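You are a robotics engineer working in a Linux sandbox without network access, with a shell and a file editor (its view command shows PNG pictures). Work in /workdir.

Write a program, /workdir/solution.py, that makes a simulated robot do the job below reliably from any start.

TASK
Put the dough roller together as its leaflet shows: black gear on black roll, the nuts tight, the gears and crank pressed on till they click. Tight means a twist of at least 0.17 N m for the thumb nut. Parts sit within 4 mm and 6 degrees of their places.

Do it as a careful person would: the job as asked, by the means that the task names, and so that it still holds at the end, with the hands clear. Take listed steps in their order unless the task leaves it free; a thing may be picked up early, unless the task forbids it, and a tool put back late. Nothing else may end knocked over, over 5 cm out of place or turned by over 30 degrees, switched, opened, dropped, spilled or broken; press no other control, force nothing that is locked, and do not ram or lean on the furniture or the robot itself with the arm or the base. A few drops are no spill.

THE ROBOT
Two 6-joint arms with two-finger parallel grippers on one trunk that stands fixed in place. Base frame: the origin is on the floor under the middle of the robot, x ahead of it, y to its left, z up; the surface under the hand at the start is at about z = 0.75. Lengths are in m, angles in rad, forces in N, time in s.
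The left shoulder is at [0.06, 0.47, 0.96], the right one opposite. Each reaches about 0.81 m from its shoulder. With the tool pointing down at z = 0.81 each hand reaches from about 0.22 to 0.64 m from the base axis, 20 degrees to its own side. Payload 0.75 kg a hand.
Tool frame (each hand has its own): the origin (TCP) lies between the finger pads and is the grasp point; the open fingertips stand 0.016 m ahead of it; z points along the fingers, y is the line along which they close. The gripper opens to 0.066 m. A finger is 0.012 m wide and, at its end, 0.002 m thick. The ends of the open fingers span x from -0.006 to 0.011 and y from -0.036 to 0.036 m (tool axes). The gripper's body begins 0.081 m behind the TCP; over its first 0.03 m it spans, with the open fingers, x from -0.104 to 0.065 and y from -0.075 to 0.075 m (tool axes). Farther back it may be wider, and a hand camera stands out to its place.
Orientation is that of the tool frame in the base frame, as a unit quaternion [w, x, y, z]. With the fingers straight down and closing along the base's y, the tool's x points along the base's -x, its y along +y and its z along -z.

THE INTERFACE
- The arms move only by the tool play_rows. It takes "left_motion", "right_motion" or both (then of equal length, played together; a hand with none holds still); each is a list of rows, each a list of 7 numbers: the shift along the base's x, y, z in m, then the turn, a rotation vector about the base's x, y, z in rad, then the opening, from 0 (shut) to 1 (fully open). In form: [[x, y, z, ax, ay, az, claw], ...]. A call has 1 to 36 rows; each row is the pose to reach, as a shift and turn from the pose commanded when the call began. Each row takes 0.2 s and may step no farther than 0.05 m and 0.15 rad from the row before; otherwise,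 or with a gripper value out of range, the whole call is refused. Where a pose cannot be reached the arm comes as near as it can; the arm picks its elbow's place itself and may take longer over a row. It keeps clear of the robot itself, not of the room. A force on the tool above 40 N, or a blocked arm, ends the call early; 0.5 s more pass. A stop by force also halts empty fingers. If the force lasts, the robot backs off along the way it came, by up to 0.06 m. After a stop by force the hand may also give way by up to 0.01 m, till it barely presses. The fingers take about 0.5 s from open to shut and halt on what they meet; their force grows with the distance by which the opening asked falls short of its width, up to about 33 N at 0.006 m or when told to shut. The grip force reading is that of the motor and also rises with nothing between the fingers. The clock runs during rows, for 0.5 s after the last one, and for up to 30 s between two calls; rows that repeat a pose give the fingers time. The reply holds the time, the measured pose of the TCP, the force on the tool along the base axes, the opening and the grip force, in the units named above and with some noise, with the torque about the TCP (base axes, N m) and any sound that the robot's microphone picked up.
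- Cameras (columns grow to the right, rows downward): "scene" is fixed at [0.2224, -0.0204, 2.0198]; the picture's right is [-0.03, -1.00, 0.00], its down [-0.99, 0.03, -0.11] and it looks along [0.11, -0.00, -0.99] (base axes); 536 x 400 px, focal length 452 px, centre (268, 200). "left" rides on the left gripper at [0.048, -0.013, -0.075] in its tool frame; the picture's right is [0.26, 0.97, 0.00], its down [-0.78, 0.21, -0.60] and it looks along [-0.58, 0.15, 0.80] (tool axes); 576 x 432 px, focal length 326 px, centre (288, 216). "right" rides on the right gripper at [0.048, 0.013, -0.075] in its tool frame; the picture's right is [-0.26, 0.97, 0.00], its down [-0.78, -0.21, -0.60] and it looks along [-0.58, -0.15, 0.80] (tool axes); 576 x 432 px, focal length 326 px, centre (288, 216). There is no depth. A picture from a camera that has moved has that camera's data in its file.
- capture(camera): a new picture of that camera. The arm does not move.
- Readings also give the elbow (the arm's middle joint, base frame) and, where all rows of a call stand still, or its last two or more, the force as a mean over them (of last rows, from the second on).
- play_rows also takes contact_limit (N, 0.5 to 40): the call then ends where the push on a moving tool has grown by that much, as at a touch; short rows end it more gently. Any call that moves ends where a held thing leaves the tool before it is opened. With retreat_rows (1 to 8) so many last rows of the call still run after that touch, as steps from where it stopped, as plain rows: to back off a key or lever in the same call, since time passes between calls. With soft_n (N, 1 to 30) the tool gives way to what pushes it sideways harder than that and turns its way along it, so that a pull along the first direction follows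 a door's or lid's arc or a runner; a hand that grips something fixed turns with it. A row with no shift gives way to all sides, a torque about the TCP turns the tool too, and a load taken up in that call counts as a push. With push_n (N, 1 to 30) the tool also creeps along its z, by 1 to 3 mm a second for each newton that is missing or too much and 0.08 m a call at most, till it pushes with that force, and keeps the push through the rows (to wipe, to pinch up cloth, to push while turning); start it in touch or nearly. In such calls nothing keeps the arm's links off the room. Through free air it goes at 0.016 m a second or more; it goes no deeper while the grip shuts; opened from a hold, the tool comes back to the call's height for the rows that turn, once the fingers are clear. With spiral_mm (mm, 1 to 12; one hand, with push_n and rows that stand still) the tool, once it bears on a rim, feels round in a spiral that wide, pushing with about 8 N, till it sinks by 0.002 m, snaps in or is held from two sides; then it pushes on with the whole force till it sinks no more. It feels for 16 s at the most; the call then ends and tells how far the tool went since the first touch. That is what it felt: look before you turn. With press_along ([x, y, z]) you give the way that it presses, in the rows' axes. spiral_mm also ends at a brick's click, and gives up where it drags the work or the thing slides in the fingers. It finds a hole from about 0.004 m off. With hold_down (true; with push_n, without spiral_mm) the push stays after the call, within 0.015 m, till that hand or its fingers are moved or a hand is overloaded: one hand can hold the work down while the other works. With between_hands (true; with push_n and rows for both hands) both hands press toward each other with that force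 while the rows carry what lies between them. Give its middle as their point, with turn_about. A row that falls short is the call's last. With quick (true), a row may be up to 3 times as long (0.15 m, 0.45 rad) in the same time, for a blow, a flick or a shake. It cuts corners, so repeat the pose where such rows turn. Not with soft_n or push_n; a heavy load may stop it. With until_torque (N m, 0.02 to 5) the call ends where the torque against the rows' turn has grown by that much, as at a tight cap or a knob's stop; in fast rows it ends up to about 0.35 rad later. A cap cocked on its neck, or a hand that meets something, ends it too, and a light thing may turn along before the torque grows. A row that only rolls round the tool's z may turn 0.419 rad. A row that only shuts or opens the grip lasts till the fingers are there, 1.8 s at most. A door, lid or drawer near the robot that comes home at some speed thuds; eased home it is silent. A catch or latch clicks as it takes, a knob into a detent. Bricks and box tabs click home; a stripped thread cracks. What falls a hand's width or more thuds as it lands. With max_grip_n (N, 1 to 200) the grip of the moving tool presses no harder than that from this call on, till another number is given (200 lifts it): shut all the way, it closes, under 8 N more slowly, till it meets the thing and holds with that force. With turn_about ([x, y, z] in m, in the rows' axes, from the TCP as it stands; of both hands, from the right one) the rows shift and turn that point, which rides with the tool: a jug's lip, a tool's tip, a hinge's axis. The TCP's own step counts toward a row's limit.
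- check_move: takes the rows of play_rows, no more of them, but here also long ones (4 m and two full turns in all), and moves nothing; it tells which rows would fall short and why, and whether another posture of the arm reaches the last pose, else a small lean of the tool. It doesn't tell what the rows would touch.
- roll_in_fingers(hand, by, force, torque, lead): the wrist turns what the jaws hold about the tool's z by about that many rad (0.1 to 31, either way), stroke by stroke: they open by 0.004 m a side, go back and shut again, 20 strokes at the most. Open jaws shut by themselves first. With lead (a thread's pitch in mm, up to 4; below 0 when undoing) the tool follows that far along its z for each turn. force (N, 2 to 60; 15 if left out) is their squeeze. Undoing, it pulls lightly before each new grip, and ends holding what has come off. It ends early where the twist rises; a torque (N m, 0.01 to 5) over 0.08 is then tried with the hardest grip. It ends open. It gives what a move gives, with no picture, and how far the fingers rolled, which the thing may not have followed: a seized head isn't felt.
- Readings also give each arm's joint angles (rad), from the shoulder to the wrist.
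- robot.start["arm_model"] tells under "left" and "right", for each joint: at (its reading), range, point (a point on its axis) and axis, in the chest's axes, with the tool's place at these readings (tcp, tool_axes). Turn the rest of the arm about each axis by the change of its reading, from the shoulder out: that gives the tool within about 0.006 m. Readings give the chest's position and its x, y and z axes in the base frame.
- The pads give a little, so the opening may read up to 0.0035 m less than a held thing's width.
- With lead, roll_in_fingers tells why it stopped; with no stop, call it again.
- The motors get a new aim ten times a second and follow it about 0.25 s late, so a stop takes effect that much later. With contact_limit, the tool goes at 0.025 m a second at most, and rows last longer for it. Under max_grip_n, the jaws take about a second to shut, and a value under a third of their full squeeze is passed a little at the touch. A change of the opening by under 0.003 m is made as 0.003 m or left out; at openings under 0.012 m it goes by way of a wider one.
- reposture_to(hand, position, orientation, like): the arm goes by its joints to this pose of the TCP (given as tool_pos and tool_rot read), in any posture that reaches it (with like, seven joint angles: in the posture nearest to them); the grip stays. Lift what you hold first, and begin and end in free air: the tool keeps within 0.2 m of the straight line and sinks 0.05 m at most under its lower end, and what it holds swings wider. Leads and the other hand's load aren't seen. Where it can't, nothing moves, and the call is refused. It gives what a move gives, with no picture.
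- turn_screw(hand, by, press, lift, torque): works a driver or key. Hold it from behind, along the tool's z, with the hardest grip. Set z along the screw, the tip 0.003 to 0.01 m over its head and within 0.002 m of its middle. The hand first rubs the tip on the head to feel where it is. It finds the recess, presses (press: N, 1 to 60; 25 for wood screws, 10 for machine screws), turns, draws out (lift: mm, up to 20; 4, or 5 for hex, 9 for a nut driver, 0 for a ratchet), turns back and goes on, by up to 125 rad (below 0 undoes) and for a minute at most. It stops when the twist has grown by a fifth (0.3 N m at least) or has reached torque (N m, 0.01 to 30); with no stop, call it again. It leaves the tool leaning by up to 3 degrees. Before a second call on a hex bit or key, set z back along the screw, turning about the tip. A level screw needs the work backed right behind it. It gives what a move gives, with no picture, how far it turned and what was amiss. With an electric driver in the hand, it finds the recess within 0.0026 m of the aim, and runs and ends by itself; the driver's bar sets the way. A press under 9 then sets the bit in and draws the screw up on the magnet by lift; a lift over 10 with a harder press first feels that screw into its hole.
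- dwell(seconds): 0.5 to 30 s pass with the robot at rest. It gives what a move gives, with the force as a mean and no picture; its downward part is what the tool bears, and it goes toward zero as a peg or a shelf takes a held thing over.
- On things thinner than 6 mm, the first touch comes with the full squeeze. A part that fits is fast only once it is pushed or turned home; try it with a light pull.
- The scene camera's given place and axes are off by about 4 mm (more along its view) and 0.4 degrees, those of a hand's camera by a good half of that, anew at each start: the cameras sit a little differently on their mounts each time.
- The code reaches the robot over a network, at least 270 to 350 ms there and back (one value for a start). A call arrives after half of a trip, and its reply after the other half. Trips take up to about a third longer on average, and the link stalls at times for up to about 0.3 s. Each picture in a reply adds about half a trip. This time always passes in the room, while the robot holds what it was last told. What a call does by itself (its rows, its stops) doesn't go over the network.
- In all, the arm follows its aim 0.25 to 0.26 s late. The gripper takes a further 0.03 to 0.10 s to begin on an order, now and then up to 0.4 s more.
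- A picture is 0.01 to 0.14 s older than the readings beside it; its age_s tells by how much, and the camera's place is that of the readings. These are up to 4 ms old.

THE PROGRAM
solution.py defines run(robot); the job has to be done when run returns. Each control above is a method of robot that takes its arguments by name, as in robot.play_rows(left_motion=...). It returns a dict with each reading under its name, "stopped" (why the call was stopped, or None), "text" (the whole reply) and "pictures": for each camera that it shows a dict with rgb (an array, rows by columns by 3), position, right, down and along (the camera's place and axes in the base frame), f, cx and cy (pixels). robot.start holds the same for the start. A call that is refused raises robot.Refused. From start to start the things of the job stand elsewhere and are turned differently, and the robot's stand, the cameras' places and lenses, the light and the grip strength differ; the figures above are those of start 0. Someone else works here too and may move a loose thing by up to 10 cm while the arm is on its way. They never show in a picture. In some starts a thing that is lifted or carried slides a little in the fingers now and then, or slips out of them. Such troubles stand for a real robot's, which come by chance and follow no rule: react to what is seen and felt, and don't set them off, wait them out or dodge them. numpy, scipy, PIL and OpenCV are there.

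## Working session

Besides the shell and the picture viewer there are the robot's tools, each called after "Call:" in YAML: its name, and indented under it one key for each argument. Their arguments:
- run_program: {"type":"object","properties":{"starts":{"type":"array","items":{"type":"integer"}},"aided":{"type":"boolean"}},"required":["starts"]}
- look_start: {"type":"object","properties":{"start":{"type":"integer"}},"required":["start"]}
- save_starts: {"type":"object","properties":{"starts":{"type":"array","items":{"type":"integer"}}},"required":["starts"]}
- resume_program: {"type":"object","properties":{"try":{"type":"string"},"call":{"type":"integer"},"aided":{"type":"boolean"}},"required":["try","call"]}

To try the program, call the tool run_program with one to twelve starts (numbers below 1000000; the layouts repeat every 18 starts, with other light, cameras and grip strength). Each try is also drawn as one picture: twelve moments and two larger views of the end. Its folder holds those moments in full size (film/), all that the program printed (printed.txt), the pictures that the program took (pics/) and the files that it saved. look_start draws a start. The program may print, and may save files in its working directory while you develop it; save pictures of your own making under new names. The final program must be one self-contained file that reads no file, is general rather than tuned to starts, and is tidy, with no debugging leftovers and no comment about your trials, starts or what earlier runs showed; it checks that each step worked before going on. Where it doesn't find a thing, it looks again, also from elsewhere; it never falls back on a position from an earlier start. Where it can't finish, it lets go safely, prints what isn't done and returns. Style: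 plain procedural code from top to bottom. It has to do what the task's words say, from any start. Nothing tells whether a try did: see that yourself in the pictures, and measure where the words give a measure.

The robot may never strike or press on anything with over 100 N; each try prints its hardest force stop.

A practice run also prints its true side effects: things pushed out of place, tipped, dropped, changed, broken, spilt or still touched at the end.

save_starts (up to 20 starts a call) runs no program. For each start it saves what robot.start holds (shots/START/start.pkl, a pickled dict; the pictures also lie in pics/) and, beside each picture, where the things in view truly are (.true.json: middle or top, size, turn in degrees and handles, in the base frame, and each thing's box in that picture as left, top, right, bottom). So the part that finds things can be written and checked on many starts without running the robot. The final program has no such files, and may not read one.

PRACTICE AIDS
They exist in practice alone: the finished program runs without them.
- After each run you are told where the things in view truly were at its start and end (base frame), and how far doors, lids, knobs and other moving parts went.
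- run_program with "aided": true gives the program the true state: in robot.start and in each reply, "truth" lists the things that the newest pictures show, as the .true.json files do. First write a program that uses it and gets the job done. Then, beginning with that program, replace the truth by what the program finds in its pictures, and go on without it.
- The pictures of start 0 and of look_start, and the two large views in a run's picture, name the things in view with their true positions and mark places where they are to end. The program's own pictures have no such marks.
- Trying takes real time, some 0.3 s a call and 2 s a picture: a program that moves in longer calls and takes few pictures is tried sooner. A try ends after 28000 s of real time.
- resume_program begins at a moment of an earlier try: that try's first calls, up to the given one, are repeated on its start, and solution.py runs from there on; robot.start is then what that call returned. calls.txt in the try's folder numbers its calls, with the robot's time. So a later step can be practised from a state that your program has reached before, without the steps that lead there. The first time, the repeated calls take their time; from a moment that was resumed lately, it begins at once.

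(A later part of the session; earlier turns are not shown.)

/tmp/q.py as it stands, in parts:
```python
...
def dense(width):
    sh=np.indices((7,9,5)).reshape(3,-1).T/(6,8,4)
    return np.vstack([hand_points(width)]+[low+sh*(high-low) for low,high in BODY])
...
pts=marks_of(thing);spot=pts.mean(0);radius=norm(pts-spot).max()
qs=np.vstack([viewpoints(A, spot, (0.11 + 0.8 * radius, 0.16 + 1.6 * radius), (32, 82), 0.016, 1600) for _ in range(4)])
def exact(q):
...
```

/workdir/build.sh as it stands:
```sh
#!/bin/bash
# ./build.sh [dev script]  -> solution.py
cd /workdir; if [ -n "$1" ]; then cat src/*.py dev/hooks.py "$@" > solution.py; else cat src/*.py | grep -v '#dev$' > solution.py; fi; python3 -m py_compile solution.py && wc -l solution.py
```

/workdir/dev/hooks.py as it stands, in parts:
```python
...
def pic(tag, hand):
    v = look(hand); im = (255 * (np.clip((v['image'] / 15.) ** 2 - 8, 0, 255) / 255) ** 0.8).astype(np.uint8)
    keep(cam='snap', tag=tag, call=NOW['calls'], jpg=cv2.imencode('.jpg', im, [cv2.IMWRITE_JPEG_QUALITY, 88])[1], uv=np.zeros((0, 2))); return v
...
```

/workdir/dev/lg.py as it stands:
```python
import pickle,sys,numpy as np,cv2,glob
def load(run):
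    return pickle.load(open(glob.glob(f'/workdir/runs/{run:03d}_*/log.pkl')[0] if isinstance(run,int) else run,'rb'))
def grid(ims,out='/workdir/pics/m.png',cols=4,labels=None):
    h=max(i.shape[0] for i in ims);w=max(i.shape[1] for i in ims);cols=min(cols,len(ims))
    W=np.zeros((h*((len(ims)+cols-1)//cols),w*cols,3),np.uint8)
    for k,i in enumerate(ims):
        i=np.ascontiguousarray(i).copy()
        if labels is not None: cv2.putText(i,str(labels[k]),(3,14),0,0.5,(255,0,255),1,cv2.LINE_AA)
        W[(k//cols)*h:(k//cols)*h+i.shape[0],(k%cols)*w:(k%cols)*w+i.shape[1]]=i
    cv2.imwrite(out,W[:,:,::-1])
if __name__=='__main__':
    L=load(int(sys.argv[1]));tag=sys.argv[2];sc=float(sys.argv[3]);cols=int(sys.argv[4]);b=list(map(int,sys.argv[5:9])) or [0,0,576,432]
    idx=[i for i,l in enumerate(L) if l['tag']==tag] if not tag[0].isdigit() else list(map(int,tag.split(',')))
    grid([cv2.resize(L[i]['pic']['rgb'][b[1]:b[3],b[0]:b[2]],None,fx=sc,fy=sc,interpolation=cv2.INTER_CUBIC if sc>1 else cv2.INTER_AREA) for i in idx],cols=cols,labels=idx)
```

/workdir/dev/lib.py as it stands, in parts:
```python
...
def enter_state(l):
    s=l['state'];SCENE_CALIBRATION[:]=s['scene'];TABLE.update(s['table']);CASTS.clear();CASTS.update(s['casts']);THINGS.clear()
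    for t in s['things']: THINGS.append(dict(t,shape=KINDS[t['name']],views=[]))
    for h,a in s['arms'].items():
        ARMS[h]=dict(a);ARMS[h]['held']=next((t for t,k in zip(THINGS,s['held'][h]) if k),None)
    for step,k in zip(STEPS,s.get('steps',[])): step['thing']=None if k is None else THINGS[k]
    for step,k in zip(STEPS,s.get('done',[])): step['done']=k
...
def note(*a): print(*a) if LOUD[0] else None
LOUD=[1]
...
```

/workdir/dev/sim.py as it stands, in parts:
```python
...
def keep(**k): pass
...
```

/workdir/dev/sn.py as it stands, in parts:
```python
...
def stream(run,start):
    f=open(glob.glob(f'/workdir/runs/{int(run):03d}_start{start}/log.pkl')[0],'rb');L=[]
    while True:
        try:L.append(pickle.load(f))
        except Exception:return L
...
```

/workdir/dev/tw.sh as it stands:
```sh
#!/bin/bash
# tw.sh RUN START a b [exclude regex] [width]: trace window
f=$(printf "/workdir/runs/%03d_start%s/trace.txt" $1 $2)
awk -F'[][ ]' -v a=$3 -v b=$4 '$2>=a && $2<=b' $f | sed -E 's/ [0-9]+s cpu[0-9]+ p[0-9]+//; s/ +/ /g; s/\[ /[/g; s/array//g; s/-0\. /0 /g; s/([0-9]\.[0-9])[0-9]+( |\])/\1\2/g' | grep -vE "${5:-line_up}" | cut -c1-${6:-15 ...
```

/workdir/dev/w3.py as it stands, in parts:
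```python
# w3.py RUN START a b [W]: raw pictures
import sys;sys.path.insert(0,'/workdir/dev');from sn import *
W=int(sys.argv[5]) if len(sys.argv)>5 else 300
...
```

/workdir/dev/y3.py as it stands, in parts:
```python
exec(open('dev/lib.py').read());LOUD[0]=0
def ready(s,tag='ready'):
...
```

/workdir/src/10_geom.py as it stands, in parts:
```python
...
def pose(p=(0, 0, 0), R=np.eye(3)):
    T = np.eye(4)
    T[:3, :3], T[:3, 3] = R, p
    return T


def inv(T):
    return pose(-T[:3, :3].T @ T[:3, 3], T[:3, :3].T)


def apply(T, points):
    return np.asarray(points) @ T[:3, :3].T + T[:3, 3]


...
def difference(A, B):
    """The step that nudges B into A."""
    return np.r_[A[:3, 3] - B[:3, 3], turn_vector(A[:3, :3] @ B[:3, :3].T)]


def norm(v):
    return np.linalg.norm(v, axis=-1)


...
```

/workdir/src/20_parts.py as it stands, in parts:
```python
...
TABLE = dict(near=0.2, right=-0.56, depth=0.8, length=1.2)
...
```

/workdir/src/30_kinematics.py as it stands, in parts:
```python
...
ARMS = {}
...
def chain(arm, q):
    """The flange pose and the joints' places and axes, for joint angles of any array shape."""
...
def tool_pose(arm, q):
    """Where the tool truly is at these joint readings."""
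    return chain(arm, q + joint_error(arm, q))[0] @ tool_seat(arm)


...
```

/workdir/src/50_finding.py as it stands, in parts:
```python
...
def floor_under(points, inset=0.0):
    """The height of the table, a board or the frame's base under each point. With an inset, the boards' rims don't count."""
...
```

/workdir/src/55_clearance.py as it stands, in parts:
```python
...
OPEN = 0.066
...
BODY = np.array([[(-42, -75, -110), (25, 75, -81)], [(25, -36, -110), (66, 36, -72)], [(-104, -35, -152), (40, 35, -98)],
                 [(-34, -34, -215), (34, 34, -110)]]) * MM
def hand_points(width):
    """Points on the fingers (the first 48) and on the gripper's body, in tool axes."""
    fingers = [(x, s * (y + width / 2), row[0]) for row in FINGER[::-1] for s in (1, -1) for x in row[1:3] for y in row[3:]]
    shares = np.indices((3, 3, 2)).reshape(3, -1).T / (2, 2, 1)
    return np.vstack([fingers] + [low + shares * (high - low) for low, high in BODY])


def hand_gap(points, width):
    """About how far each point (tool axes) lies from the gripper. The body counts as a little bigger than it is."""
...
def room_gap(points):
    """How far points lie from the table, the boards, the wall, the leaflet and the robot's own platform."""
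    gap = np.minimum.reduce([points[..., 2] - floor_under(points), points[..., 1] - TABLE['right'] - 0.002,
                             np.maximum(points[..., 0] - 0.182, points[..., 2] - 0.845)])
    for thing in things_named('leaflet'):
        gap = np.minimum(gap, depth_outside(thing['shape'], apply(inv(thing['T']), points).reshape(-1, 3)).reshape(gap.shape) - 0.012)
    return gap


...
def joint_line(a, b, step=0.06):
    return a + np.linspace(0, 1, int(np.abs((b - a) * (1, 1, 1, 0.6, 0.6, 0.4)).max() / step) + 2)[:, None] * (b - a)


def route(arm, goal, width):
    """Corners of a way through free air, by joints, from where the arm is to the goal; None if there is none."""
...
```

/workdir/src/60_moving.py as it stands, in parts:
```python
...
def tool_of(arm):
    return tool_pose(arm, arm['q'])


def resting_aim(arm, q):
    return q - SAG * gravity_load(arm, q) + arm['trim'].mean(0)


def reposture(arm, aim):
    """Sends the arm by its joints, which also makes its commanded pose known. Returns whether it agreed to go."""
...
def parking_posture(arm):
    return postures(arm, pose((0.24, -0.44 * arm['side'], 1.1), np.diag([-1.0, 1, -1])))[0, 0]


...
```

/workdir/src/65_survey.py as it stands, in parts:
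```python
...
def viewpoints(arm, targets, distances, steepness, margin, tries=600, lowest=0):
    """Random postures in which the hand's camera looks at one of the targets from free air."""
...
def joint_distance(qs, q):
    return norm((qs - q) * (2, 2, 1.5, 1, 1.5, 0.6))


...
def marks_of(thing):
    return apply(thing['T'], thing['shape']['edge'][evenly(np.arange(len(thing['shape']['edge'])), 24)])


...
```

```bash
cd /workdir && sed -i 's/(0.11 + 0.8 \* radius, 0.16 + 1.6 \* radius)/(0.11 + 0.8 * radius+f, 0.16 + 1.6 * radius+f)/; s/for _ in range(4)\])/for f in (0.06,0.06,0.06,0.12,0.12,0.12)])/' /tmp/q.py && cat >> /tmp/q.py <<'EOF'
print(tool_pose(A,qs)[:,:3,3].min(0),tool_pose(A,qs)[:,:3,3].max(0))
print(np.sort([room_gap(apply(tool_pose(A,q),dense(OPEN))).min() for q in qs])[:5])
EOF
python3 /tmp/q.py; ls runs/033_start72/pics | head -3; ls runs/033_start72/pics | wc -l
```

```text
right tool [ 0.42 -0.17  0.84] [ 0.01  0.26 -0.97] [-0.02 -0.97 -0.26] [ 0.59  0.46  1.7   0.32  0.86 -1.1 ] [[ 0.06 -0.47  0.96]
 [ 0.06 -0.47  0.96]
 [ 0.21 -0.37  1.2 ]
 [ 0.35 -0.27  1.09]
 [ 0.42 -0.23  1.04]
 [ 0.42 -0.2   0.94]]
811
[[  9.18  94.51 169.68  17.46]
 [  9.95  76.41 176.59  19.01]
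 [ 10.02  95.86 167.64  17.2 ]
 [ 10.09 108.91 177.16  16.01]
 [ 10.16  96.28 169.35  16.25]
 [ 10.17 112.49 175.06  20.41]
 [ 10.94  83.31 139.8   19.48]
 [ 11.14 104.21 170.95  17.55]
 [ 11.53 104.78 163.92  17.52]
 [ 11.62 105.17 157.8   16.08]
 [ 11.83  81.4  167.03  21.29]
 [ 11.94  76.07 174.05  19.08]]
[[ 10.17 104.64 175.06  15.3    0.53]
 [ 11.14 101.38 170.95  15.38   0.53]
 [ 11.62  98.09 157.8   15.38   0.43]
 [ 12.17 114.07 170.69  16.     0.53]
 [ 14.02 116.78 182.4   16.     0.45]
 [ 14.36 118.52 182.49  16.     0.53]
 [ 15.16 104.52 159.86  15.38   0.41]
 [ 15.93 108.07 182.49  15.38   0.53]
 [ 16.85 109.99 182.49  16.     0.53]
 [ 16.85 115.16 182.42  16.     0.35]
 [ 16.9  116.95 175.52  16.     0.37]
 [ 17.44 119.67 182.49  16.     0.41]]
[-0.63 -0.31  0.49  1.05  2.02 -3.06] [ 1.11 -0.43  0.17 -2.08 -0.7  -0.82] [-0.77  2.3   5.31 -0.7  -1.18 -2.29] [-3.62  1.19 -0.85 -1.25 -1.76  2.81]
[ 0.23 -0.16  0.89] [0.51 0.04 1.04]
[0.02 0.02 0.02 0.02 0.02]
000_left.json
000_left.png
000_right.json
612
```

```bash
cd /workdir && cat > /tmp/mk.py <<'EOF'
exec(open('dev/lib.py').read());LOUD[0]=0
for l in stream(33,72):
    if 'state' in l and l.get('call',0)==1027: break
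enter_state(l)
A,B=ARMS['left'],ARMS['right'];thing=B['held'];tool=tool_of(B);thing['T']=tool@thing['in hand']
pts=marks_of(thing);spot=pts.mean(0);radius=norm(pts-spot).max()
qs=np.vstack([viewpoints(A, spot, (0.11 + 0.8 * radius+f, 0.16 + 1.6 * radius+f), (32, 82), 0.016, 1600) for f in (0.06,0.06,0.12)])
R=[]
for q in qs[np.argsort(joint_distance(qs,A['q']))[:220]]:
    c=route(A,q,OPEN)
    if c is not None: R.append(np.round(c,4).tolist())
open('dev/probe.py','w').write(f"QA={A['q'].round(4).tolist()}\nQB={B['q'].round(4).tolist()}\nROUTES={R}\n"+'''
def rows_to(arm, tools):
    o = chain(arm, arm['aim'])[0]
    return [difference(T, o).tolist() + [1.0] for T in tools]
def experiment(robot):
    r = robot; A, B = ARMS['left'], ARMS['right']
    for arm in ARMS.values():
        reposture(arm, resting_aim(arm, arm['q']) - (0, 0.15, 0, 0, 0, 0))
        reposture(arm, resting_aim(arm, parking_posture(arm)))
    D = np.diag([-1.0, 1, -1])
    for y in (0.3, 0.2, 0.1, 0.0, -0.08):
        for x in (-0.05, 0.0, 0.06, 0.12, 0.18, 0.24):
            tools = [pose((0.24, y, 1.05), D)] + [pose((x, y, z), D) for z in np.arange(1.05, 0.8, -0.02)]
            t = r.check_move(left_motion=rows_to(A, tools))['text']
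            note('MAP', x, y, t.replace('\\n', ' | ')[:330])
    reposture(B, np.array(QB) - (0, 0.3, 0, 0, 0, 0)); reposture(B, resting_aim(B, np.array(QB)))
    reposture(A, np.array(QA) - (0, 0.3, 0, 0, 0, 0)); reposture(A, resting_aim(A, np.array(QA)))
    pic('a', 'scene')
    for k, c in enumerate(ROUTES):
        c = [np.array(q) for q in c]
        qs = np.vstack([joint_line(a, b, 0.02)[1:] for a, b in zip([A['q']] + c, c)]); qs = qs[np.linspace(0, len(qs) - 1, 25).astype(int)[1:]]
        try: t = r.check_move(left_motion=rows_to(A, chain(A, resting_aim(A, qs))[0]))['text']
        except r.Refused as e: t = str(e)
        note('ROUTE', k, t.replace('\\n', ' | ')[:400]); keep(cam='route', qs=qs, text=t, qb=B['q'])
''')
print(len(R))
EOF
python3 /tmp/mk.py && ./build.sh dev/probe.py
```

```text
220
3029 solution.py
```

Call:
run_program:
  starts: [72]
  aided: true

```text
start 72: the program ran to its end; ended at 94 s after 259 calls; force stops 0; side effects: none; picture: runs/034_start72/film.png
truly, at the start (base frame, m): roller frame middle [0.452, 0.04, 0.807], turned -89.0 degrees; flour catcher middle [0.514, -0.195, 0.767], turned 61.0 degrees; finger guard middle [0.631, 0.026, 0.752], turned 146.0 degrees; feed chute middle [0.594, 0.238, 0.778], turned 112.0 degrees; bearing block middle [0.306, 0.051, 0.763], turned 67.0 degrees; clamp bar middle [0.325, -0.482, 0.768], turned 82.0 degrees; bearing block middle [0.375, -0.245, 0.771], turned -90.0 degrees; clamp bar middle [0.375, -0.35, 0.768], turned -90.0 degrees; drive roll middle [0.327, 0.353, 0.779], turned 175.0 degrees; idler roll middle [0.39, 0.361, 0.779], turned 175.0 degrees; gear cover middle [0.592, -0.579, 0.766], turned -127.0 degrees; thumb nut middle [0.664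, -0.347, 0.758], turned -6.0 degrees; thumb nut middle [0.303, -0.224, 0.766], turned -46.0 degrees; thumb nut middle [0.307, -0.123, 0.758], turned 148.0 degrees; thumb nut middle [0.587, -0.4, 0.766], turned 174.0 degrees; white roll gear middle [0.445, -0.41, 0.775], turned -180.0 degrees
truly, at the end (base frame, m): roller frame middle [0.452, 0.04, 0.807], turned -89.0 degrees; flour catcher middle [0.514, -0.195, 0.767], turned 61.0 degrees; finger guard middle [0.631, 0.026, 0.752], turned 146.0 degrees; feed chute middle [0.594, 0.238, 0.778], turned 112.0 degrees; bearing block middle [0.306, 0.051, 0.763], turned 67.0 degrees; clamp bar middle [0.325, -0.482, 0.768], turned 82.0 degrees; bearing block middle [0.375, -0.245, 0.771], turned -90.0 degrees; clamp bar middle [0.375, -0.35, 0.768], turned -90.0 degrees; drive roll middle [0.327, 0.353, 0.779], turned 175.0 degrees; idler roll middle [0.39, 0.361, 0.779], turned 175.0 degrees; gear cover middle [0.592, -0.579, 0.766], turned -127.0 degrees; thumb nut middle [0.664, -0.347, 0.758], turned -6.0 degrees; thumb nut middle [0.303, -0.224, 0.766], turned -46.0 degrees; thumb nut middle [0.307, -0.123, 0.758], turned 148.0 degrees; thumb nut middle [0.587, -0.4, 0.766], turned 174.0 degrees; white roll gear middle [0.445, -0.41, 0.775], turned -180.0 degrees
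```

```bash
cd /workdir && grep MAP runs/034_start72/trace.txt | cut -d']' -f2- | cut -c1-220 | head -32; grep ROUTE runs/034_start72/trace.txt | cut -d' ' -f7- | sed 's/[0-9.]\+/N/g' | cut -c1-130 | sort | uniq -c | sort -rn | head -12; grep -v "MAP\|ROUTE" runs/034_start72/trace.txt | cut -c1-200 | head -5
```

```text
 MAP -0.05 0.3 left hand would fall short: row 13, 14 (row 13: the arm would meet the robot's body; short by 0.023 m and 0.0 rad; no clear posture reaches the last pose from here)
 MAP 0.0 0.3 left hand would fall short: row 13, 14 (row 13: the arm would meet the robot's body; short by 0.023 m and 0.0 rad; no clear posture reaches the last pose from here)
 MAP 0.06 0.3 left hand would fall short: row 13, 14 (row 13: the arm would meet the robot's body; short by 0.023 m and 0.0 rad; no clear posture reaches the last pose from here)
 MAP 0.12 0.3 left hand would fall short: row 13, 14 (row 13: the arm would meet the robot's body; short by 0.023 m and 0.0 rad; no clear posture reaches the last pose from here)
 MAP 0.18 0.3 left hand would fall short: row 13, 14 (row 13: the arm would meet the robot's body; short by 0.022 m and 0.0 rad; no clear posture reaches the last pose from here)
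 MAP 0.24 0.3 every row is in reach
 MAP -0.05 0.2 left hand would fall short: row 13, 14 (row 13: the arm would meet the robot's body; short by 0.023 m and 0.0 rad; no clear posture reaches the last pose from here)
 MAP 0.0 0.2 left hand would fall short: row 12, 13, 14 (row 12: the arm would meet the robot's body; short by 0.004 m and 0.0 rad; no clear posture reaches the last pose from here)
 MAP 0.06 0.2 left hand would fall short: row 13, 14 (row 13: the arm would meet the robot's body; short by 0.023 m and 0.0 rad; no clear posture reaches the last pose from here)
 MAP 0.12 0.2 left hand would fall short: row 13, 14 (row 13: the arm would meet the robot's body; short by 0.023 m and 0.0 rad; no clear posture reaches the last pose from here)
 MAP 0.18 0.2 left hand would fall short: row 13, 14 (row 13: the arm would meet the robot's body; short by 0.023 m and 0.0 rad; no clear posture reaches the last pose from here)
 MAP 0.24 0.2 every row is in reach
 MAP -0.05 0.1 left hand would fall short: row 13, 14 (row 13: the arm would meet the robot's body; short by 0.022 m and 0.0 rad; no clear posture reaches the last pose from here)
 MAP 0.0 0.1 left hand would fall short: row 13, 14 (row 13: the arm would meet the robot's body; short by 0.022 m and 0.0 rad; no clear posture reaches the last pose from here)
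 MAP 0.06 0.1 left hand would fall short: row 13, 14 (row 13: the arm would meet the robot's body; short by 0.023 m and 0.0 rad; no clear posture reaches the last pose from here)
 MAP 0.12 0.1 left hand would fall short: row 12, 13, 14 (row 12: the arm would meet the robot's body; short by 0.004 m and 0.0 rad; no clear posture reaches the last pose from here)
 MAP 0.18 0.1 left hand would fall short: row 13, 14 (row 13: the arm would meet the robot's body; short by 0.023 m and 0.0 rad; no clear posture reaches the last pose from here)
 MAP 0.24 0.1 every row is in reach
 MAP -0.05 0.0 left hand would fall short: row 13, 14 (row 13: the arm would meet the robot's body; short by 0.022 m and 0.0 rad; no clear posture reaches the last pose from here)
 MAP 0.0 0.0 left hand would fall short: row 13, 14 (row 13: the arm would meet the robot's body; short by 0.022 m and 0.0 rad; no clear posture reaches the last pose from here)
 MAP 0.06 0.0 left hand would fall short: row 13, 14 (row 13: the arm would meet the robot's body; short by 0.022 m and 0.0 rad; no clear posture reaches the last pose from here)
 MAP 0.12 0.0 left hand would fall short: row 13, 14 (row 13: the arm would meet the robot's body; short by 0.022 m and 0.0 rad; no clear posture reaches the last pose from here)
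 MAP 0.18 0.0 left hand would fall short: row 13, 14 (row 13: the arm would meet the robot's body; short by 0.023 m and 0.0 rad; no clear posture reaches the last pose from here)
 MAP 0.24 0.0 every row is in reach
 MAP -0.05 -0.08 left hand would fall short: row 1, 2, 3, 4, 13, 14 (row 1: the arm is stretched; short by 0.052 m and 0.0 rad; no clear posture reaches the last pose from here)
 MAP 0.0 -0.08 left hand would fall short: row 1, 2, 3, 13, 14 (row 1: the arm is stretched; short by 0.052 m and 0.0 rad; no clear posture reaches the last pose from here)
 MAP 0.06 -0.08 left hand would fall short: row 1, 2, 3, 13, 14 (row 1: the arm is stretched; short by 0.052 m and 0.0 rad; no clear posture reaches the last pose from here)
 MAP 0.12 -0.08 left hand would fall short: row 1, 2, 3, 13, 14 (row 1: the arm is stretched; short by 0.052 m and 0.0 rad; no clear posture reaches the last pose from here)
 MAP 0.18 -0.08 left hand would fall short: row 1, 2, 3, 4, 13, 14 (row 1: the arm is stretched; short by 0.052 m and 0.0 rad; no clear posture reaches the last pose from here)
 MAP 0.24 -0.08 left hand would fall short: row 1, 2, 3, 4, 5, 6 (row 1: the arm is stretched; short by 0.052 m and 0.0 rad; another posture of the arm reaches the last pose)
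    170 every row is in reach
      8 left hand would fall short: row N, N, N, N, N, N, N, N, N, N (row N: joint N at its end (N is at the shoulder); short by N m and N
      8 left hand would fall short: row N (row N: joint N at its end (N is at the shoulder); short by N m and N rad; another posture of th
      6 left hand would fall short: row N, N, N, N (row N: joint N at its end (N is at the shoulder); short by N m and N rad; another post
      5 left hand would fall short: row N, N, N, N, N, N, N, N, N (row N: joint N at its end (N is at the shoulder); short by N m and N ra
      5 left hand would fall short: row N, N, N, N, N, N, N (row N: joint N at its end (N is at the shoulder); short by N m and N rad; ano
      3 left hand would fall short: row N, N, N, N, N, N, N, N, N, N, N, N (row N: joint N at its end (N is at the shoulder); short by N m
      3 left hand would fall short: row N, N, N, N, N, N, N, N (row N: joint N at its end (N is at the shoulder); short by N m and N rad; 
      3 left hand would fall short: row N, N, N, N, N, N (row N: joint N at its end (N is at the shoulder); short by N m and N rad; anothe
      3 left hand would fall short: row N, N (row N: joint N at its end (N is at the shoulder); short by N m and N rad; another posture of
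      2 left hand would fall short: row N, N, N, N, N, N, N, N, N, N, N (row N: joint N at its end (N is at the shoulder); short by N m an
      2 left hand would fall short: row N, N, N, N, N (row N: joint N at its end (N is at the shoulder); short by N m and N rad; another p
```

```bash
cd /workdir && grep ROUTE runs/034_start72/trace.txt | grep -c body;  grep ROUTE runs/034_start72/trace.txt | grep -v "every row\|at its end" | cut -c1-250; cat > /tmp/q.py <<'EOF'
exec(open('dev/lib.py').read());LOUD[0]=0
R=[l for l in stream(34,72) if l.get('cam')=='route']
for l in stream(33,72):
    if 'state' in l and l.get('call',0)==1027: break
enter_state(l);A,B=ARMS['left'],ARMS['right'];tool=tool_of(B)
def dense(width):
    sh=np.indices((7,9,5)).reshape(3,-1).T/(6,8,4)
    return np.vstack([hand_points(width)]+[low+sh*(high-low) for low,high in BODY])
theirs=apply(tool,dense(B['width']))
for k,r in enumerate(R):
    g=np.array([hand_gap(apply(inv(tool_pose(A,q)),theirs),OPEN).min()+0.003 for q in r['qs']])
    if g.min()<0.018 or 'body' in r['text']: print(k,round(g.min()*1000),round(g[-1]*1000),r['qs'][-1],np.abs(r['qs'][:,4]).min().round(2),r['text'][:150])
EOF
python3 /tmp/q.py
```

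```text
0
[9 22s cpu2 p1] ROUTE 196 left hand would fall short: row 16 (row 16: the arm can't take that pose from this posture; short by 0.004 m and 1.99 rad; another posture of the arm reaches the last pose)
[9 22s cpu2 p1] ROUTE 218 left hand would fall short: row 18, 19, 20, 21, 22, 23, 24 (row 18: the arm can't take that pose from this posture; short by 0.008 m and 2.217 rad; another posture of the arm reaches the last pose)
2 15 16 [0.78 0.64 1.41 1.29 0.72 0.66] 0.55 every row is in reach
7 16 16 [0.84 0.56 1.38 0.94 0.73 0.45] 0.56 every row is in reach
12 12 12 [0.98 0.51 1.46 0.67 0.43 0.85] 0.43 every row is in reach
17 11 36 [ 0.91  0.52  1.49  0.84  0.54 -0.  ] 0.53 every row is in reach
43 12 12 [0.83 0.69 1.07 0.69 1.   0.26] 0.55 every row is in reach
48 16 16 [0.7  0.84 0.93 1.05 1.09 1.25] 0.58 every row is in reach
71 11 11 [0.93 0.66 0.84 0.42 1.19 1.02] 0.55 every row is in reach
74 17 17 [0.74 0.85 0.84 0.82 1.23 0.18] 0.55 every row is in reach
94 16 30 [ 1.28  0.64  1.57  1.23 -0.56  1.57] 0.02 every row is in reach
101 17 44 [ 0.96  0.36  1.55  0.04  0.51 -1.4 ] 0.51 left hand would fall short: row 21, 22, 23, 24 (row 21: joint 6 at its end (1 is at the shoulder); short by 0.003 m and 1.361 rad; another posture of 
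122 13 13 [0.7  1.02 0.57 0.87 1.15 2.64] 0.55 every row is in reach
142 15 25 [ 1.19  0.51  1.47 -0.73  0.56 -0.45] 0.53 left hand would fall short: row 21, 22, 23, 24 (row 21: joint 4 at its end (1 is at the shoulder); short by 0.002 m and 1.885 rad; another posture of 
144 16 34 [ 0.83  0.55  1.43  0.73  0.47 -2.65] 0.47 left hand would fall short: row 18, 19, 20, 21, 22, 23, 24 (row 18: joint 6 at its end (1 is at the shoulder); short by 0.002 m and 1.187 rad; another
165 17 17 [ 0.85  0.7   0.93  0.32  0.95 -2.31] 0.56 left hand would fall short: row 15, 16, 17, 18, 19, 20, 21, 22, 23, 24 (row 15: joint 6 at its end (1 is at the shoulder); short by 0.003 m and 1.815 
188 13 13 [ 1.1   0.69  0.75 -0.27  1.21 -1.65] 0.56 left hand would fall short: row 15, 16, 17, 18, 19, 20, 21, 22, 23, 24 (row 15: joint 6 at its end (1 is at the shoulder); short by 0.004 m and 2.112 
191 13 40 [ 1.38  0.55  1.44 -1.11  0.87 -0.45] 0.55 left hand would fall short: row 19, 20, 21, 22, 23, 24 (row 19: joint 4 at its end (1 is at the shoulder); short by 0.003 m and 2.251 rad; another pos
192 14 45 [ 1.19  0.29  1.69 -0.98  0.44 -1.29] 0.44 left hand would fall short: row 16 (row 16: joint 4 at its end (1 is at the shoulder); short by 0.002 m and 1.588 rad; another posture of the arm reac
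201 11 31 [ 1.38  0.62  1.45 -1.28  0.83 -0.3 ] 0.55 left hand would fall short: row 19, 20, 21, 22, 23, 24 (row 19: joint 4 at its end (1 is at the shoulder); short by 0.003 m and 2.251 rad; another pos
203 15 15 [ 1.35  0.8   0.99 -0.93  1.03 -0.94] 0.53 left hand would fall short: row 18, 19, 20, 21, 22, 23, 24 (row 18: joint 6 at its end (1 is at the shoulder); short by 0.009 m and 2.356 rad; another
206 14 26 [ 1.26  0.54  1.45 -1.12  0.54 -1.58] 0.53 left hand would fall short: row 15 (row 15: joint 4 at its end (1 is at the shoulder); short by 0.002 m and 1.728 rad; another posture of the arm reac
207 9 25 [ 1.4   0.69  1.31 -1.24  0.91 -0.72] 0.55 left hand would fall short: row 18, 19, 20, 21, 22, 23, 24 (row 18: joint 4 at its end (1 is at the shoulder); short by 0.003 m and 2.199 rad; another
208 13 53 [ 1.39  0.48  1.67 -1.43  0.77 -0.2 ] 0.55 left hand would fall short: row 19, 20, 21, 22, 23, 24 (row 19: joint 4 at its end (1 is at the shoulder); short by 0.004 m and 2.094 rad; another pos
209 17 17 [ 1.08  0.82  0.47 -0.21  1.43 -1.51] 0.56 left hand would fall short: row 15, 16, 17, 18, 19, 20, 21, 22, 23, 24 (row 15: joint 6 at its end (1 is at the shoulder); short by 0.005 m and 2.251 
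210 15 25 [ 1.2   0.56  1.55 -1.41  0.36 -0.96] 0.36 left hand would fall short: row 16, 17, 18, 19 (row 16: joint 4 at its end (1 is at the shoulder); short by 0.003 m and 1.588 rad; another posture of 
212 14 23 [ 1.25  0.52  1.49 -1.17  0.47 -1.66] 0.47 left hand would fall short: row 15 (row 15: joint 4 at its end (1 is at the shoulder); short by 0.002 m and 1.588 rad; another posture of the arm reac
213 16 26 [ 1.23  0.59  1.52 -1.46  0.43 -0.98] 0.43 left hand would fall short: row 16, 17, 18, 19, 20, 21, 22, 23, 24 (row 16: joint 4 at its end (1 is at the shoulder); short by 0.003 m and 1.676 rad;
215 15 26 [ 1.3   0.55  1.51 -1.36  0.57 -1.33] 0.54 left hand would fall short: row 15, 16, 17, 18 (row 15: joint 4 at its end (1 is at the shoulder); short by 0.002 m and 1.885 rad; another posture of 
216 9 9 [ 1.4   0.84  1.03 -1.13  1.05 -0.96] 0.57 left hand would fall short: row 15, 16 (row 15: joint 6 at its end (1 is at the shoulder); short by 0.005 m and 2.164 rad; another posture of the arm 
217 11 18 [ 1.36  0.66  1.33 -1.26  0.77 -1.45] 0.55 left hand would fall short: row 15, 16, 17, 18, 19 (row 15: joint 4 at its end (1 is at the shoulder); short by 0.002 m and 2.112 rad; another posture
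219 14 14 [ 1.41  0.91  0.82 -0.98  1.21 -0.79] 0.56 left hand would fall short: row 16, 17, 18, 19 (row 16: joint 6 at its end (1 is at the shoulder); short by 0.006 m and 2.217 rad; another posture of 
```

```bash
cd /workdir && cat > /tmp/q.py <<'EOF'
exec(open('dev/lib.py').read());LOUD[0]=0
for l in stream(33,72):
    if 'state' in l and l.get('call',0)==1027: break
enter_state(l);A,B=ARMS['left'],ARMS['right'];thing=B['held'];tool=tool_of(B);thing['T']=tool@thing['in hand']
def dense(width):
    sh=np.indices((7,9,5)).reshape(3,-1).T/(6,8,4)
    return np.vstack([hand_points(width)]+[low+sh*(high-low) for low,high in BODY])
theirs=apply(tool,dense(B['width']))
pts=marks_of(thing);spot=pts.mean(0);radius=norm(pts-spot).max();print(norm(tool_of(A)@A['mount'][:,3]-np.r_[spot,1]),radius)
qs=np.vstack([viewpoints(A, spot, (0.11 + 0.8 * radius+f, 0.16 + 1.6 * radius+f), (32, 82), 0.016, 1600) for f in (0.06,)*12])
for q in qs[qs[:,4]<0][:40]:
    c=route(A,q,OPEN)
    if c is None: continue
    path=np.vstack([joint_line(a,b,0.04) for a,b in zip([A['q']]+c,c)])
    g=np.array([hand_gap(apply(inv(tool_pose(A,p)),theirs),OPEN).min()+0.003 for p in path]);T=tool_pose(A,q);P=apply(T,dense(OPEN))
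    print(q,len(c),round(g.min()*1000),round(g[-1]*1000),T[:3,3],'plat',np.maximum(P[:,0]-0.182,P[:,2]-0.845).min().round(3))
print(len(qs),(qs[:,4]<0).sum())
EOF
python3 /tmp/q.py
```

```text
0.24230129172225373 0.01977249772944272
[ 1.27  0.57  1.55  1.72 -0.4   0.28] 3 17 20 [ 0.32 -0.1   0.92] plat 0.058
[ 1.4   0.66  1.32  1.85 -0.82  1.11] 3 17 33 [ 0.31 -0.11  0.95] plat 0.057
[ 1.4   0.69  1.31  1.9  -0.99  2.42] 3 17 25 [ 0.32 -0.08  0.93] plat 0.046
[ 1.39  0.67  1.39  1.71 -0.78  1.22] 3 17 32 [ 0.31 -0.11  0.94] plat 0.04
[ 1.49  0.86  1.11  1.75 -1.05  0.9 ] 3 17 30 [ 0.28 -0.14  0.92] plat 0.027
[ 1.3   0.66  1.66  0.93 -0.7   1.93] 3 17 37 [ 0.33 -0.09  0.9 ] plat 0.024
[ 1.27  0.57  1.65  1.17 -0.54  1.89] 3 17 36 [ 0.33 -0.08  0.92] plat 0.031
[ 1.23  0.59  1.52  1.68 -0.5   2.16] 4 17 26 [ 0.36 -0.08  0.92] plat 0.046
[ 1.34  0.6   1.67  1.1  -0.68  1.65] 3 17 41 [ 0.31 -0.09  0.92] plat 0.025
[ 1.25  0.58  1.57  1.64 -0.35  0.14] 3 17 20 [ 0.32 -0.1   0.91] plat 0.05
[ 1.34  0.7   1.54  1.21 -0.67  1.19] 3 17 28 [ 0.32 -0.11  0.9 ] plat 0.024
[ 1.28  0.58  1.53  1.77 -0.65  2.59] 3 17 26 [ 0.35 -0.07  0.92] plat 0.046
[ 1.37  0.69  1.29  1.88 -0.82  1.34] 3 17 19 [ 0.32 -0.11  0.94] plat 0.048
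[ 0.98  0.48  1.64 -1.77 -0.33 -2.72] 3 15 18 [ 0.36 -0.06  0.94] plat 0.096
[ 1.28  0.64  1.57  1.23 -0.56  1.57] 3 17 30 [ 0.33 -0.1   0.91] plat 0.036
[ 0.96  0.5   1.67 -1.45 -0.36 -2.85] 3 14 15 [ 0.36 -0.06  0.93] plat 0.093
[ 0.78  0.64  1.41 -1.85 -0.79 -2.48] 2 16 16 [ 0.4  -0.05  0.94] plat 0.151
[ 1.24  0.55  1.62  1.36 -0.49  2.13] 3 17 25 [ 0.35 -0.08  0.93] plat 0.039
[ 1.32  0.71  1.44  1.49 -0.7   1.85] 3 17 34 [ 0.34 -0.1   0.91] plat 0.018
[ 1.5   0.96  0.88  1.84 -1.3   1.75] 3 17 34 [ 0.29 -0.13  0.93] plat 0.023
[ 1.36  0.66  1.33  1.88 -0.84  1.69] 3 17 18 [ 0.33 -0.1   0.94] plat 0.056
[ 1.2   0.5   1.78  0.77 -0.47  2.28] 3 17 40 [ 0.34 -0.06  0.93] plat 0.038
[ 1.18  0.52  1.73  0.64 -0.32  1.67] 3 17 27 [ 0.33 -0.08  0.92] plat 0.057
[ 1.38  0.62  1.45  1.86 -0.9   2.84] 3 17 31 [ 0.32 -0.07  0.93] plat 0.05
[ 0.78  0.68  1.36 -1.85 -0.84 -2.67] 2 17 20 [ 0.4  -0.05  0.93] plat 0.154
[ 1.24  0.53  1.83  0.6  -0.55  1.65] 3 17 46 [ 0.31 -0.07  0.91] plat 0.036
[ 1.2   0.56  1.55  1.73 -0.43  2.19] 5 17 25 [ 0.36 -0.07  0.93] plat 0.052
[ 1.43  0.74  1.23  1.89 -1.09  2.42] 3 17 26 [ 0.31 -0.09  0.93] plat 0.039
[ 1.34  0.67  1.47  1.56 -0.76  2.26] 3 17 21 [ 0.34 -0.09  0.92] plat 0.022
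[ 1.18  0.58  1.64  0.97 -0.37  2.1 ] 3 17 39 [ 0.36 -0.08  0.92] plat 0.049
[ 0.91  0.52  1.6  -1.65 -0.44 -2.45] 2 17 17 [ 0.38 -0.06  0.94] plat 0.107
[ 1.24  0.52  1.54  1.81 -0.44  1.27] 4 17 18 [ 0.34 -0.09  0.95] plat 0.061
[ 1.26  0.61  1.6   1.27 -0.57  2.33] 3 17 26 [ 0.35 -0.08  0.91] plat 0.026
[ 1.2   0.7   1.68  0.55 -0.66  2.43] 3 17 44 [ 0.35 -0.09  0.89] plat 0.044
[ 1.36  0.65  1.51  1.45 -0.75  1.88] 3 17 29 [ 0.32 -0.09  0.92] plat 0.016
[ 1.24  0.5   1.59  1.63 -0.44  1.51] 3 17 24 [ 0.34 -0.08  0.95] plat 0.055
[ 1.32  0.74  1.53  1.13 -0.71  1.49] 3 17 36 [ 0.33 -0.11  0.89] plat 0.025
[ 1.25  0.66  1.72  0.64 -0.67  1.83] 3 17 40 [ 0.33 -0.09  0.89] plat 0.027
[ 1.32  0.54  1.66  1.51 -0.71  2.92] 3 17 35 [ 0.33 -0.05  0.92] plat 0.033
[ 1.13  0.57  1.74  0.44 -0.45  2.8 ] 3 17 38 [ 0.36 -0.07  0.91] plat 0.047
564 176
```

```bash
cd /workdir && sed -i 's/for f in (0.06,0.06,0.12)\])/for f in (0.06,)*16]);qs=qs[qs[:,4]<0.45]/; s/\[:220\]/[:330]/' /tmp/mk.py && sed -i 's/for y in (0.3, 0.2, 0.1, 0.0, -0.08):/for y in ():/' /tmp/mk.py && python3 /tmp/mk.py && ./build.sh dev/probe.py
```

```text
297
3029 solution.py
```

Call:
run_program:
  starts: [72]
  aided: true

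```text
start 72: the program ran to its end; ended at 109 s after 306 calls; force stops 0; side effects: none; picture: runs/035_start72/film.png
truly, at the start (base frame, m): roller frame middle [0.452, 0.04, 0.807], turned -89.0 degrees; flour catcher middle [0.514, -0.195, 0.767], turned 61.0 degrees; finger guard middle [0.631, 0.026, 0.752], turned 146.0 degrees; feed chute middle [0.594, 0.238, 0.778], turned 112.0 degrees; bearing block middle [0.306, 0.051, 0.763], turned 67.0 degrees; clamp bar middle [0.325, -0.482, 0.768], turned 82.0 degrees; bearing block middle [0.375, -0.245, 0.771], turned -90.0 degrees; clamp bar middle [0.375, -0.35, 0.768], turned -90.0 degrees; drive roll middle [0.327, 0.353, 0.779], turned 175.0 degrees; idler roll middle [0.39, 0.361, 0.779], turned 175.0 degrees; gear cover middle [0.592, -0.579, 0.766], turned -127.0 degrees; thumb nut middle [0.664, -0.347, 0.758], turned -6.0 degrees; thumb nut middle [0.303, -0.224, 0.766], turned -46.0 degrees; thumb nut middle [0.307, -0.123, 0.758], turned 148.0 degrees; thumb nut middle [0.587, -0.4, 0.766], turned 174.0 degrees; white roll gear middle [0.445, -0.41, 0.775], turned -180.0 degrees
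truly, at the end (base frame, m): roller frame middle [0.452, 0.04, 0.807], turned -89.0 degrees; flour catcher middle [0.514, -0.195, 0.767], turned 61.0 degrees; finger guard middle [0.631, 0.026, 0.752], turned 146.0 degrees; feed chute middle [0.594, 0.238, 0.778], turned 112.0 degrees; bearing block middle [0.306, 0.051, 0.763], turned 67.0 degrees; clamp bar middle [0.325, -0.482, 0.768], turned 82.0 degrees; bearing block middle [0.375, -0.245, 0.771], turned -90.0 degrees; clamp bar middle [0.375, -0.35, 0.768], turned -90.0 degrees; drive roll middle [0.327, 0.353, 0.779], turned 175.0 degrees; idler roll middle [0.39, 0.361, 0.779], turned 175.0 degrees; gear cover middle [0.592, -0.579, 0.766], turned -127.0 degrees; thumb nut middle [0.664, -0.347, 0.758], turned -6.0 degrees; thumb nut middle [0.303, -0.224, 0.766], turned -46.0 degrees; thumb nut middle [0.307, -0.123, 0.758], turned 148.0 degrees; thumb nut middle [0.587, -0.4, 0.766], turned 174.0 degrees; white roll gear middle [0.445, -0.41, 0.775], turned -180.0 degrees
```

```bash
cd /workdir && grep ROUTE runs/035_start72/trace.txt | grep -c "" ; grep ROUTE runs/035_start72/trace.txt | grep "body\|no clear" | cut -c1-250 | head -20
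```

```text
297
[9 13s cpu2 p1] ROUTE 32 left hand would fall short: row 17 (row 17: the arm would meet the robot's body; short by 0.018 m and 0.035 rad; another posture of the arm reaches the last pose)
[9 13s cpu2 p1] ROUTE 76 left hand would fall short: row 17 (row 17: the arm would meet the robot's body; short by 0.016 m and 0.052 rad; another posture of the arm reaches the last pose)
[9 13s cpu2 p1] ROUTE 77 left hand would fall short: row 17 (row 17: the arm would meet the robot's body; short by 0.038 m and 0.087 rad; another posture of the arm reaches the last pose)
[9 13s cpu2 p1] ROUTE 182 left hand would fall short: row 17 (row 17: the arm would meet the robot's body; short by 0.027 m and 0.087 rad; another posture of the arm reaches the last pose)
```

```bash
cd /workdir && cat > /tmp/q.py <<'EOF'
exec(open('dev/lib.py').read());LOUD[0]=0
R=[l for l in stream(35,72) if l.get('cam')=='route']
for l in stream(33,72):
    if 'state' in l and l.get('call',0)==1027: break
enter_state(l);A,B=ARMS['left'],ARMS['right'];tool=tool_of(B)
def dense(width):
    sh=np.indices((7,9,5)).reshape(3,-1).T/(6,8,4)
    return np.vstack([hand_points(width)]+[low+sh*(high-low) for low,high in BODY])
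theirs=apply(tool,dense(B['width']))
for k,r in enumerate(R):
    if 'body' in r['text']:
        print(k);o=chain(A,A['q'])[0]
        for q in r['qs'][14:19]:
            T=tool_pose(A,q);P=apply(T,dense(OPEN));print('  ',q,round(1000*(hand_gap(apply(inv(T),theirs),OPEN).min()+0.003)),'plat',np.maximum(P[:,0]-0.182,P[:,2]-0.845).min().round(3),T[:3,3],norm(difference(chain(A,q)[0],o)[3:]).round(2))
EOF
python3 /tmp/q.py
```

```text
32
   [ 1.91 -0.1   1.34  1.78 -0.24  1.62] 430 plat 0.426 [-0.06 -0.01  1.42] 1.11
   [ 2.02 -0.14  1.3   1.83 -0.29  1.65] 510 plat 0.454 [-0.1   0.02  1.45] 1.22
   [ 2.1  -0.15  1.27  1.86 -0.33  1.64] 546 plat 0.467 [-0.12  0.04  1.47] 1.27
   [ 1.99 -0.04  1.31  1.8  -0.34  1.51] 431 plat 0.414 [-0.09 -0.03  1.4 ] 1.01
   [ 1.87  0.07  1.34  1.73 -0.35  1.38] 331 plat 0.361 [-0.04 -0.09  1.33] 0.78
76
   [ 1.94 -0.06  1.35  1.65 -0.37  1.83] 453 plat 0.408 [-0.06 -0.03  1.4 ] 1.14
   [ 2.05 -0.09  1.3   1.68 -0.43  1.87] 509 plat 0.435 [-0.09  0.    1.43] 1.25
   [ 2.17 -0.12  1.26  1.71 -0.48  1.91] 566 plat 0.462 [-0.13  0.04  1.45] 1.37
   [ 2.03  0.01  1.31  1.64 -0.5   1.75] 464 plat 0.395 [-0.09 -0.04  1.38] 1.07
   [ 1.92  0.12  1.34  1.58 -0.51  1.62] 313 plat 0.34 [-0.04 -0.1   1.31] 0.85
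77
   [ 1.94 -0.05  1.3   1.86 -0.34  1.4 ] 398 plat 0.422 [-0.06 -0.03  1.41] 0.99
   [ 2.05 -0.09  1.25  1.91 -0.39  1.41] 468 plat 0.447 [-0.1   0.01  1.44] 1.07
   [ 2.17 -0.12  1.21  1.96 -0.45  1.41] 535 plat 0.471 [-0.14  0.05  1.46] 1.16
   [ 2.03  0.01  1.25  1.89 -0.46  1.26] 401 plat 0.412 [-0.1  -0.04  1.39] 0.87
   [ 1.92  0.12  1.28  1.83 -0.47  1.13] 293 plat 0.353 [-0.05 -0.09  1.31] 0.65
182
   [ 2.    0.02  1.19  1.92 -0.57  1.84] 473 plat 0.428 [-0.06 -0.04  1.39] 1.34
   [ 2.14 -0.01  1.13  1.98 -0.66  1.88] 521 plat 0.462 [-0.11 -0.    1.42] 1.46
   [ 2.26 -0.04  1.08  2.04 -0.73  1.92] 542 plat 0.491 [-0.14  0.04  1.44] 1.56
   [ 2.18  0.05  1.1   1.99 -0.75  1.82] 507 plat 0.441 [-0.13 -0.01  1.39] 1.37
   [ 2.04  0.18  1.15  1.92 -0.76  1.67] 405 plat 0.364 [-0.07 -0.08  1.31] 1.11
```

```bash
cd /workdir && cat > /tmp/e9.py <<'EOF'
import sys;sys.path.insert(0,'/workdir/dev');from ed import *
sub('55','''    """How far points lie from the table, the boards, the wall, the leaflet and the robot's own platform."""
    gap = np.minimum.reduce([points[..., 2] - floor_under(points), points[..., 1] - TABLE['right'] - 0.002,
                             np.maximum(points[..., 0] - 0.182, points[..., 2] - 0.845)])''',
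'''    """How far points lie from the table, the boards, the wall, the leaflet and the robot's own platform and mast."""
    x, y, z = points[..., 0], points[..., 1], points[..., 2]
    gap = np.minimum.reduce([z - floor_under(points), y - TABLE['right'] - 0.002, np.maximum(x - 0.182, z - 0.845), np.maximum(x + 0.06, np.abs(y) - 0.15)])''')
EOF
python3 /tmp/e9.py; grep -n "def room_gap" -A8 src/55_clearance.py; grep -n "39, -3.5\|< 0.89" src/7*.py | cut -c1-120; dev/tw.sh 33 61 1640 1900 'line_up|held|frame |sight' 260 | cut -c1-300
```

```text
31:def room_gap(points):
32-    """How far points lie from the table, the boards, the wall, the leaflet and the robot's own platform and mast."""
33-    x, y, z = points[..., 0], points[..., 1], points[..., 2]
34-    gap = np.minimum.reduce([z - floor_under(points), y - TABLE['right'] - 0.002, np.maximum(x - 0.182, z - 0.845), np.maximum(x + 0.06, np.abs(y) - 0.15)])
35-    for thing in things_named('leaflet'):
36-        gap = np.minimum(gap, depth_outside(thing['shape'], apply(inv(thing['T']), points).reshape(-1, 3)).reshape(gap.shape) - 0.012)
37-    return gap
38-
39-
src/70_grasps.py:42:                for x in (0, -20, 20, -35, 35) for spin, bite in ((28, -2.5), (39, -3.5), (50, -5))]
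src/77_pushing.py:30:    return normal @ unit(EZ - 0.4 * unit(way)) < 0.89
[1641] feel (1.6 0.2 102.4) (0.6 0.7 99.3) (1.6 -0.8 96.1) (1.1 -1.1 90.8) (0.1 -1.3 88.9) (1.0 -1.6 86.4) (-1.0 -0.6 83.5) (0.2 0.6 79.1) (1.0 -0.4 76.4) (0.5 -0.7 71.9) (-0.3 0.9 68.2) (0.1 0.5 65.0) (0.9 -0.8 60.8) (0.7 -0.5 57.9) (0.1 -0.7 54.3) (-0.5 -0.3
[1642] entry cover 2 10.3 seen (-1.9 6.9 10.7) of 12.5
[1676] feel (0.8 0.0 104.3) (1.4 -1.3 99.8) (1.4 0.4 95.6) (1.6 -1.2 94.5) R(1.7 2.6 94.6) (1.6 -1.3 90.2) (0.8 -1.0 86.5) (1.2 1.0 82.9) (0.4 0.9 79.9) (2.0 -0.2 75.1) (1.9 -0.3 72.0) (0.3 0.2 68.0) (-0.2 -0.2 64.5) (0.8 0.5 61.9) (0.6 -0.5 58.1) (1.8 -0.1 55
[1677] entry cover 3 10.2 seen (1.1 8.3 9.4) of 12.5
[1717] feel (1.0 -0.0 108.5) (1.5 -1.0 104.3) (1.4 -0.6 101.0) (1.4 -1.1 98.2) (1.7 0.1 92.6) (2.1 -1.0 86.2) (1.1 -0.7 83.0) (1.3 -0.6 80.2) (2.0 -0.5 77.2) (1.1 -0.2 72.9) (0.5 -0.4 70.4) (0.9 0.6 67.9) (1.4 -0.4 62.6) (2.3 -0.5 59.6) (1.4 0.0 57.7) (1.0 -1.
[1718] entry cover 4 7.9 seen (-1.7 6.0 8.8) of 12.5
[1729] second look 0.7 0.7 [498 338] [0.7 0.7] [-1.4 0.8 -0.7 0.7 0.3 -0.0] [-1.3 0.9 -0.7 0.7 0.3 -0.0] at [401. -88. 934.] up [0 0. 1.] err [1. -1. -3.] tilt 1
[1771] feel (1.3 -0.3 106.8) (0.3 0.0 103.9) (0.0 0.7 100.7) (1.0 -0.0 96.0) (1.4 -0.4 92.3) (1.2 -0.0 89.4) (0.4 0.3 86.5) (0.4 0.6 82.1) (0.0 0.6 79.8) (1.5 -0.9 75.7) (0.7 -0.2 70.9) (-0.1 0.1 69.1) (1.1 -0.1 65.0) (0.9 1.2 61.0) (0.8 -0.3 55.8) (0.4 0.2 52
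[1772] entry cover 5 11.9 seen (-9.0 4.3 7.6) of 12.5
[1812] feel (1.0 1.4 105.6) (0.9 -0.2 103.7) (0.1 0.2 101.1) (1.4 0.0 95.9) (0.6 0.2 92.5) (0.5 0.4 89.2) (-0.9 1.2 87.0) (1.1 0.4 81.4) (0.6 0.5 77.9) (1.4 -0.5 74.8) (-0.5 0.5 71.2) (-0.9 1.5 68.2) (-0.4 0.7 64.6) (1.2 -0.6 60.8) (0.3 1.5 57.0) (-1.5 1.4 55.
[1813] entry cover 6 8.1 seen (1.8 5.5 7.4) of 12.5
[1814] SETBACK the cover does not go in
[1820] down 0.0 [2. -0.2 0.4]
[1821] down 0.0 [2.8 0.0 2.8]
[1828] inspect cover 0.7 at [445. -233. 814.] up [0.0 -0.0 1. ] err [0. 5. 0.] tilt 0
[1828] PLAN cover 0.0 right [1. 0. 108.] [0. 0 -1.] [0 0. -1.] [98.6 0. ]
[1837] at grasp [0.2 0.7 -0.7] 
[1838] grip 21.9 of 20.0
[1889] feel (1.2 -1.2 105.3) (0.6 -1.1 100.9) (0.8 0.5 98.2) (0.9 0.2 95.4) (1.1 -1.2 90.7) (1.2 0.8 86.8) (0.4 -1.2 82.1) (0.6 0.4 80.3) (0.3 -0.1 76.3) (1.0 0.2 72.8) (1.1 -0.8 70.1) (0.7 -0.4 67.7) (0.5 -0.0 66.8) R(2.5 1.8 66.5) (-0.4 -0.7 62.9) (2.0 0.3 5
[1890] entry cover 0 8.6 seen (1.6 1.6 9.6) of 12.5
[1895] feel (2.1 1.7 7.7) (2.2 1.6 4.8) (2.1 1.0 2.5) (1.8 1.4 2.5)
```

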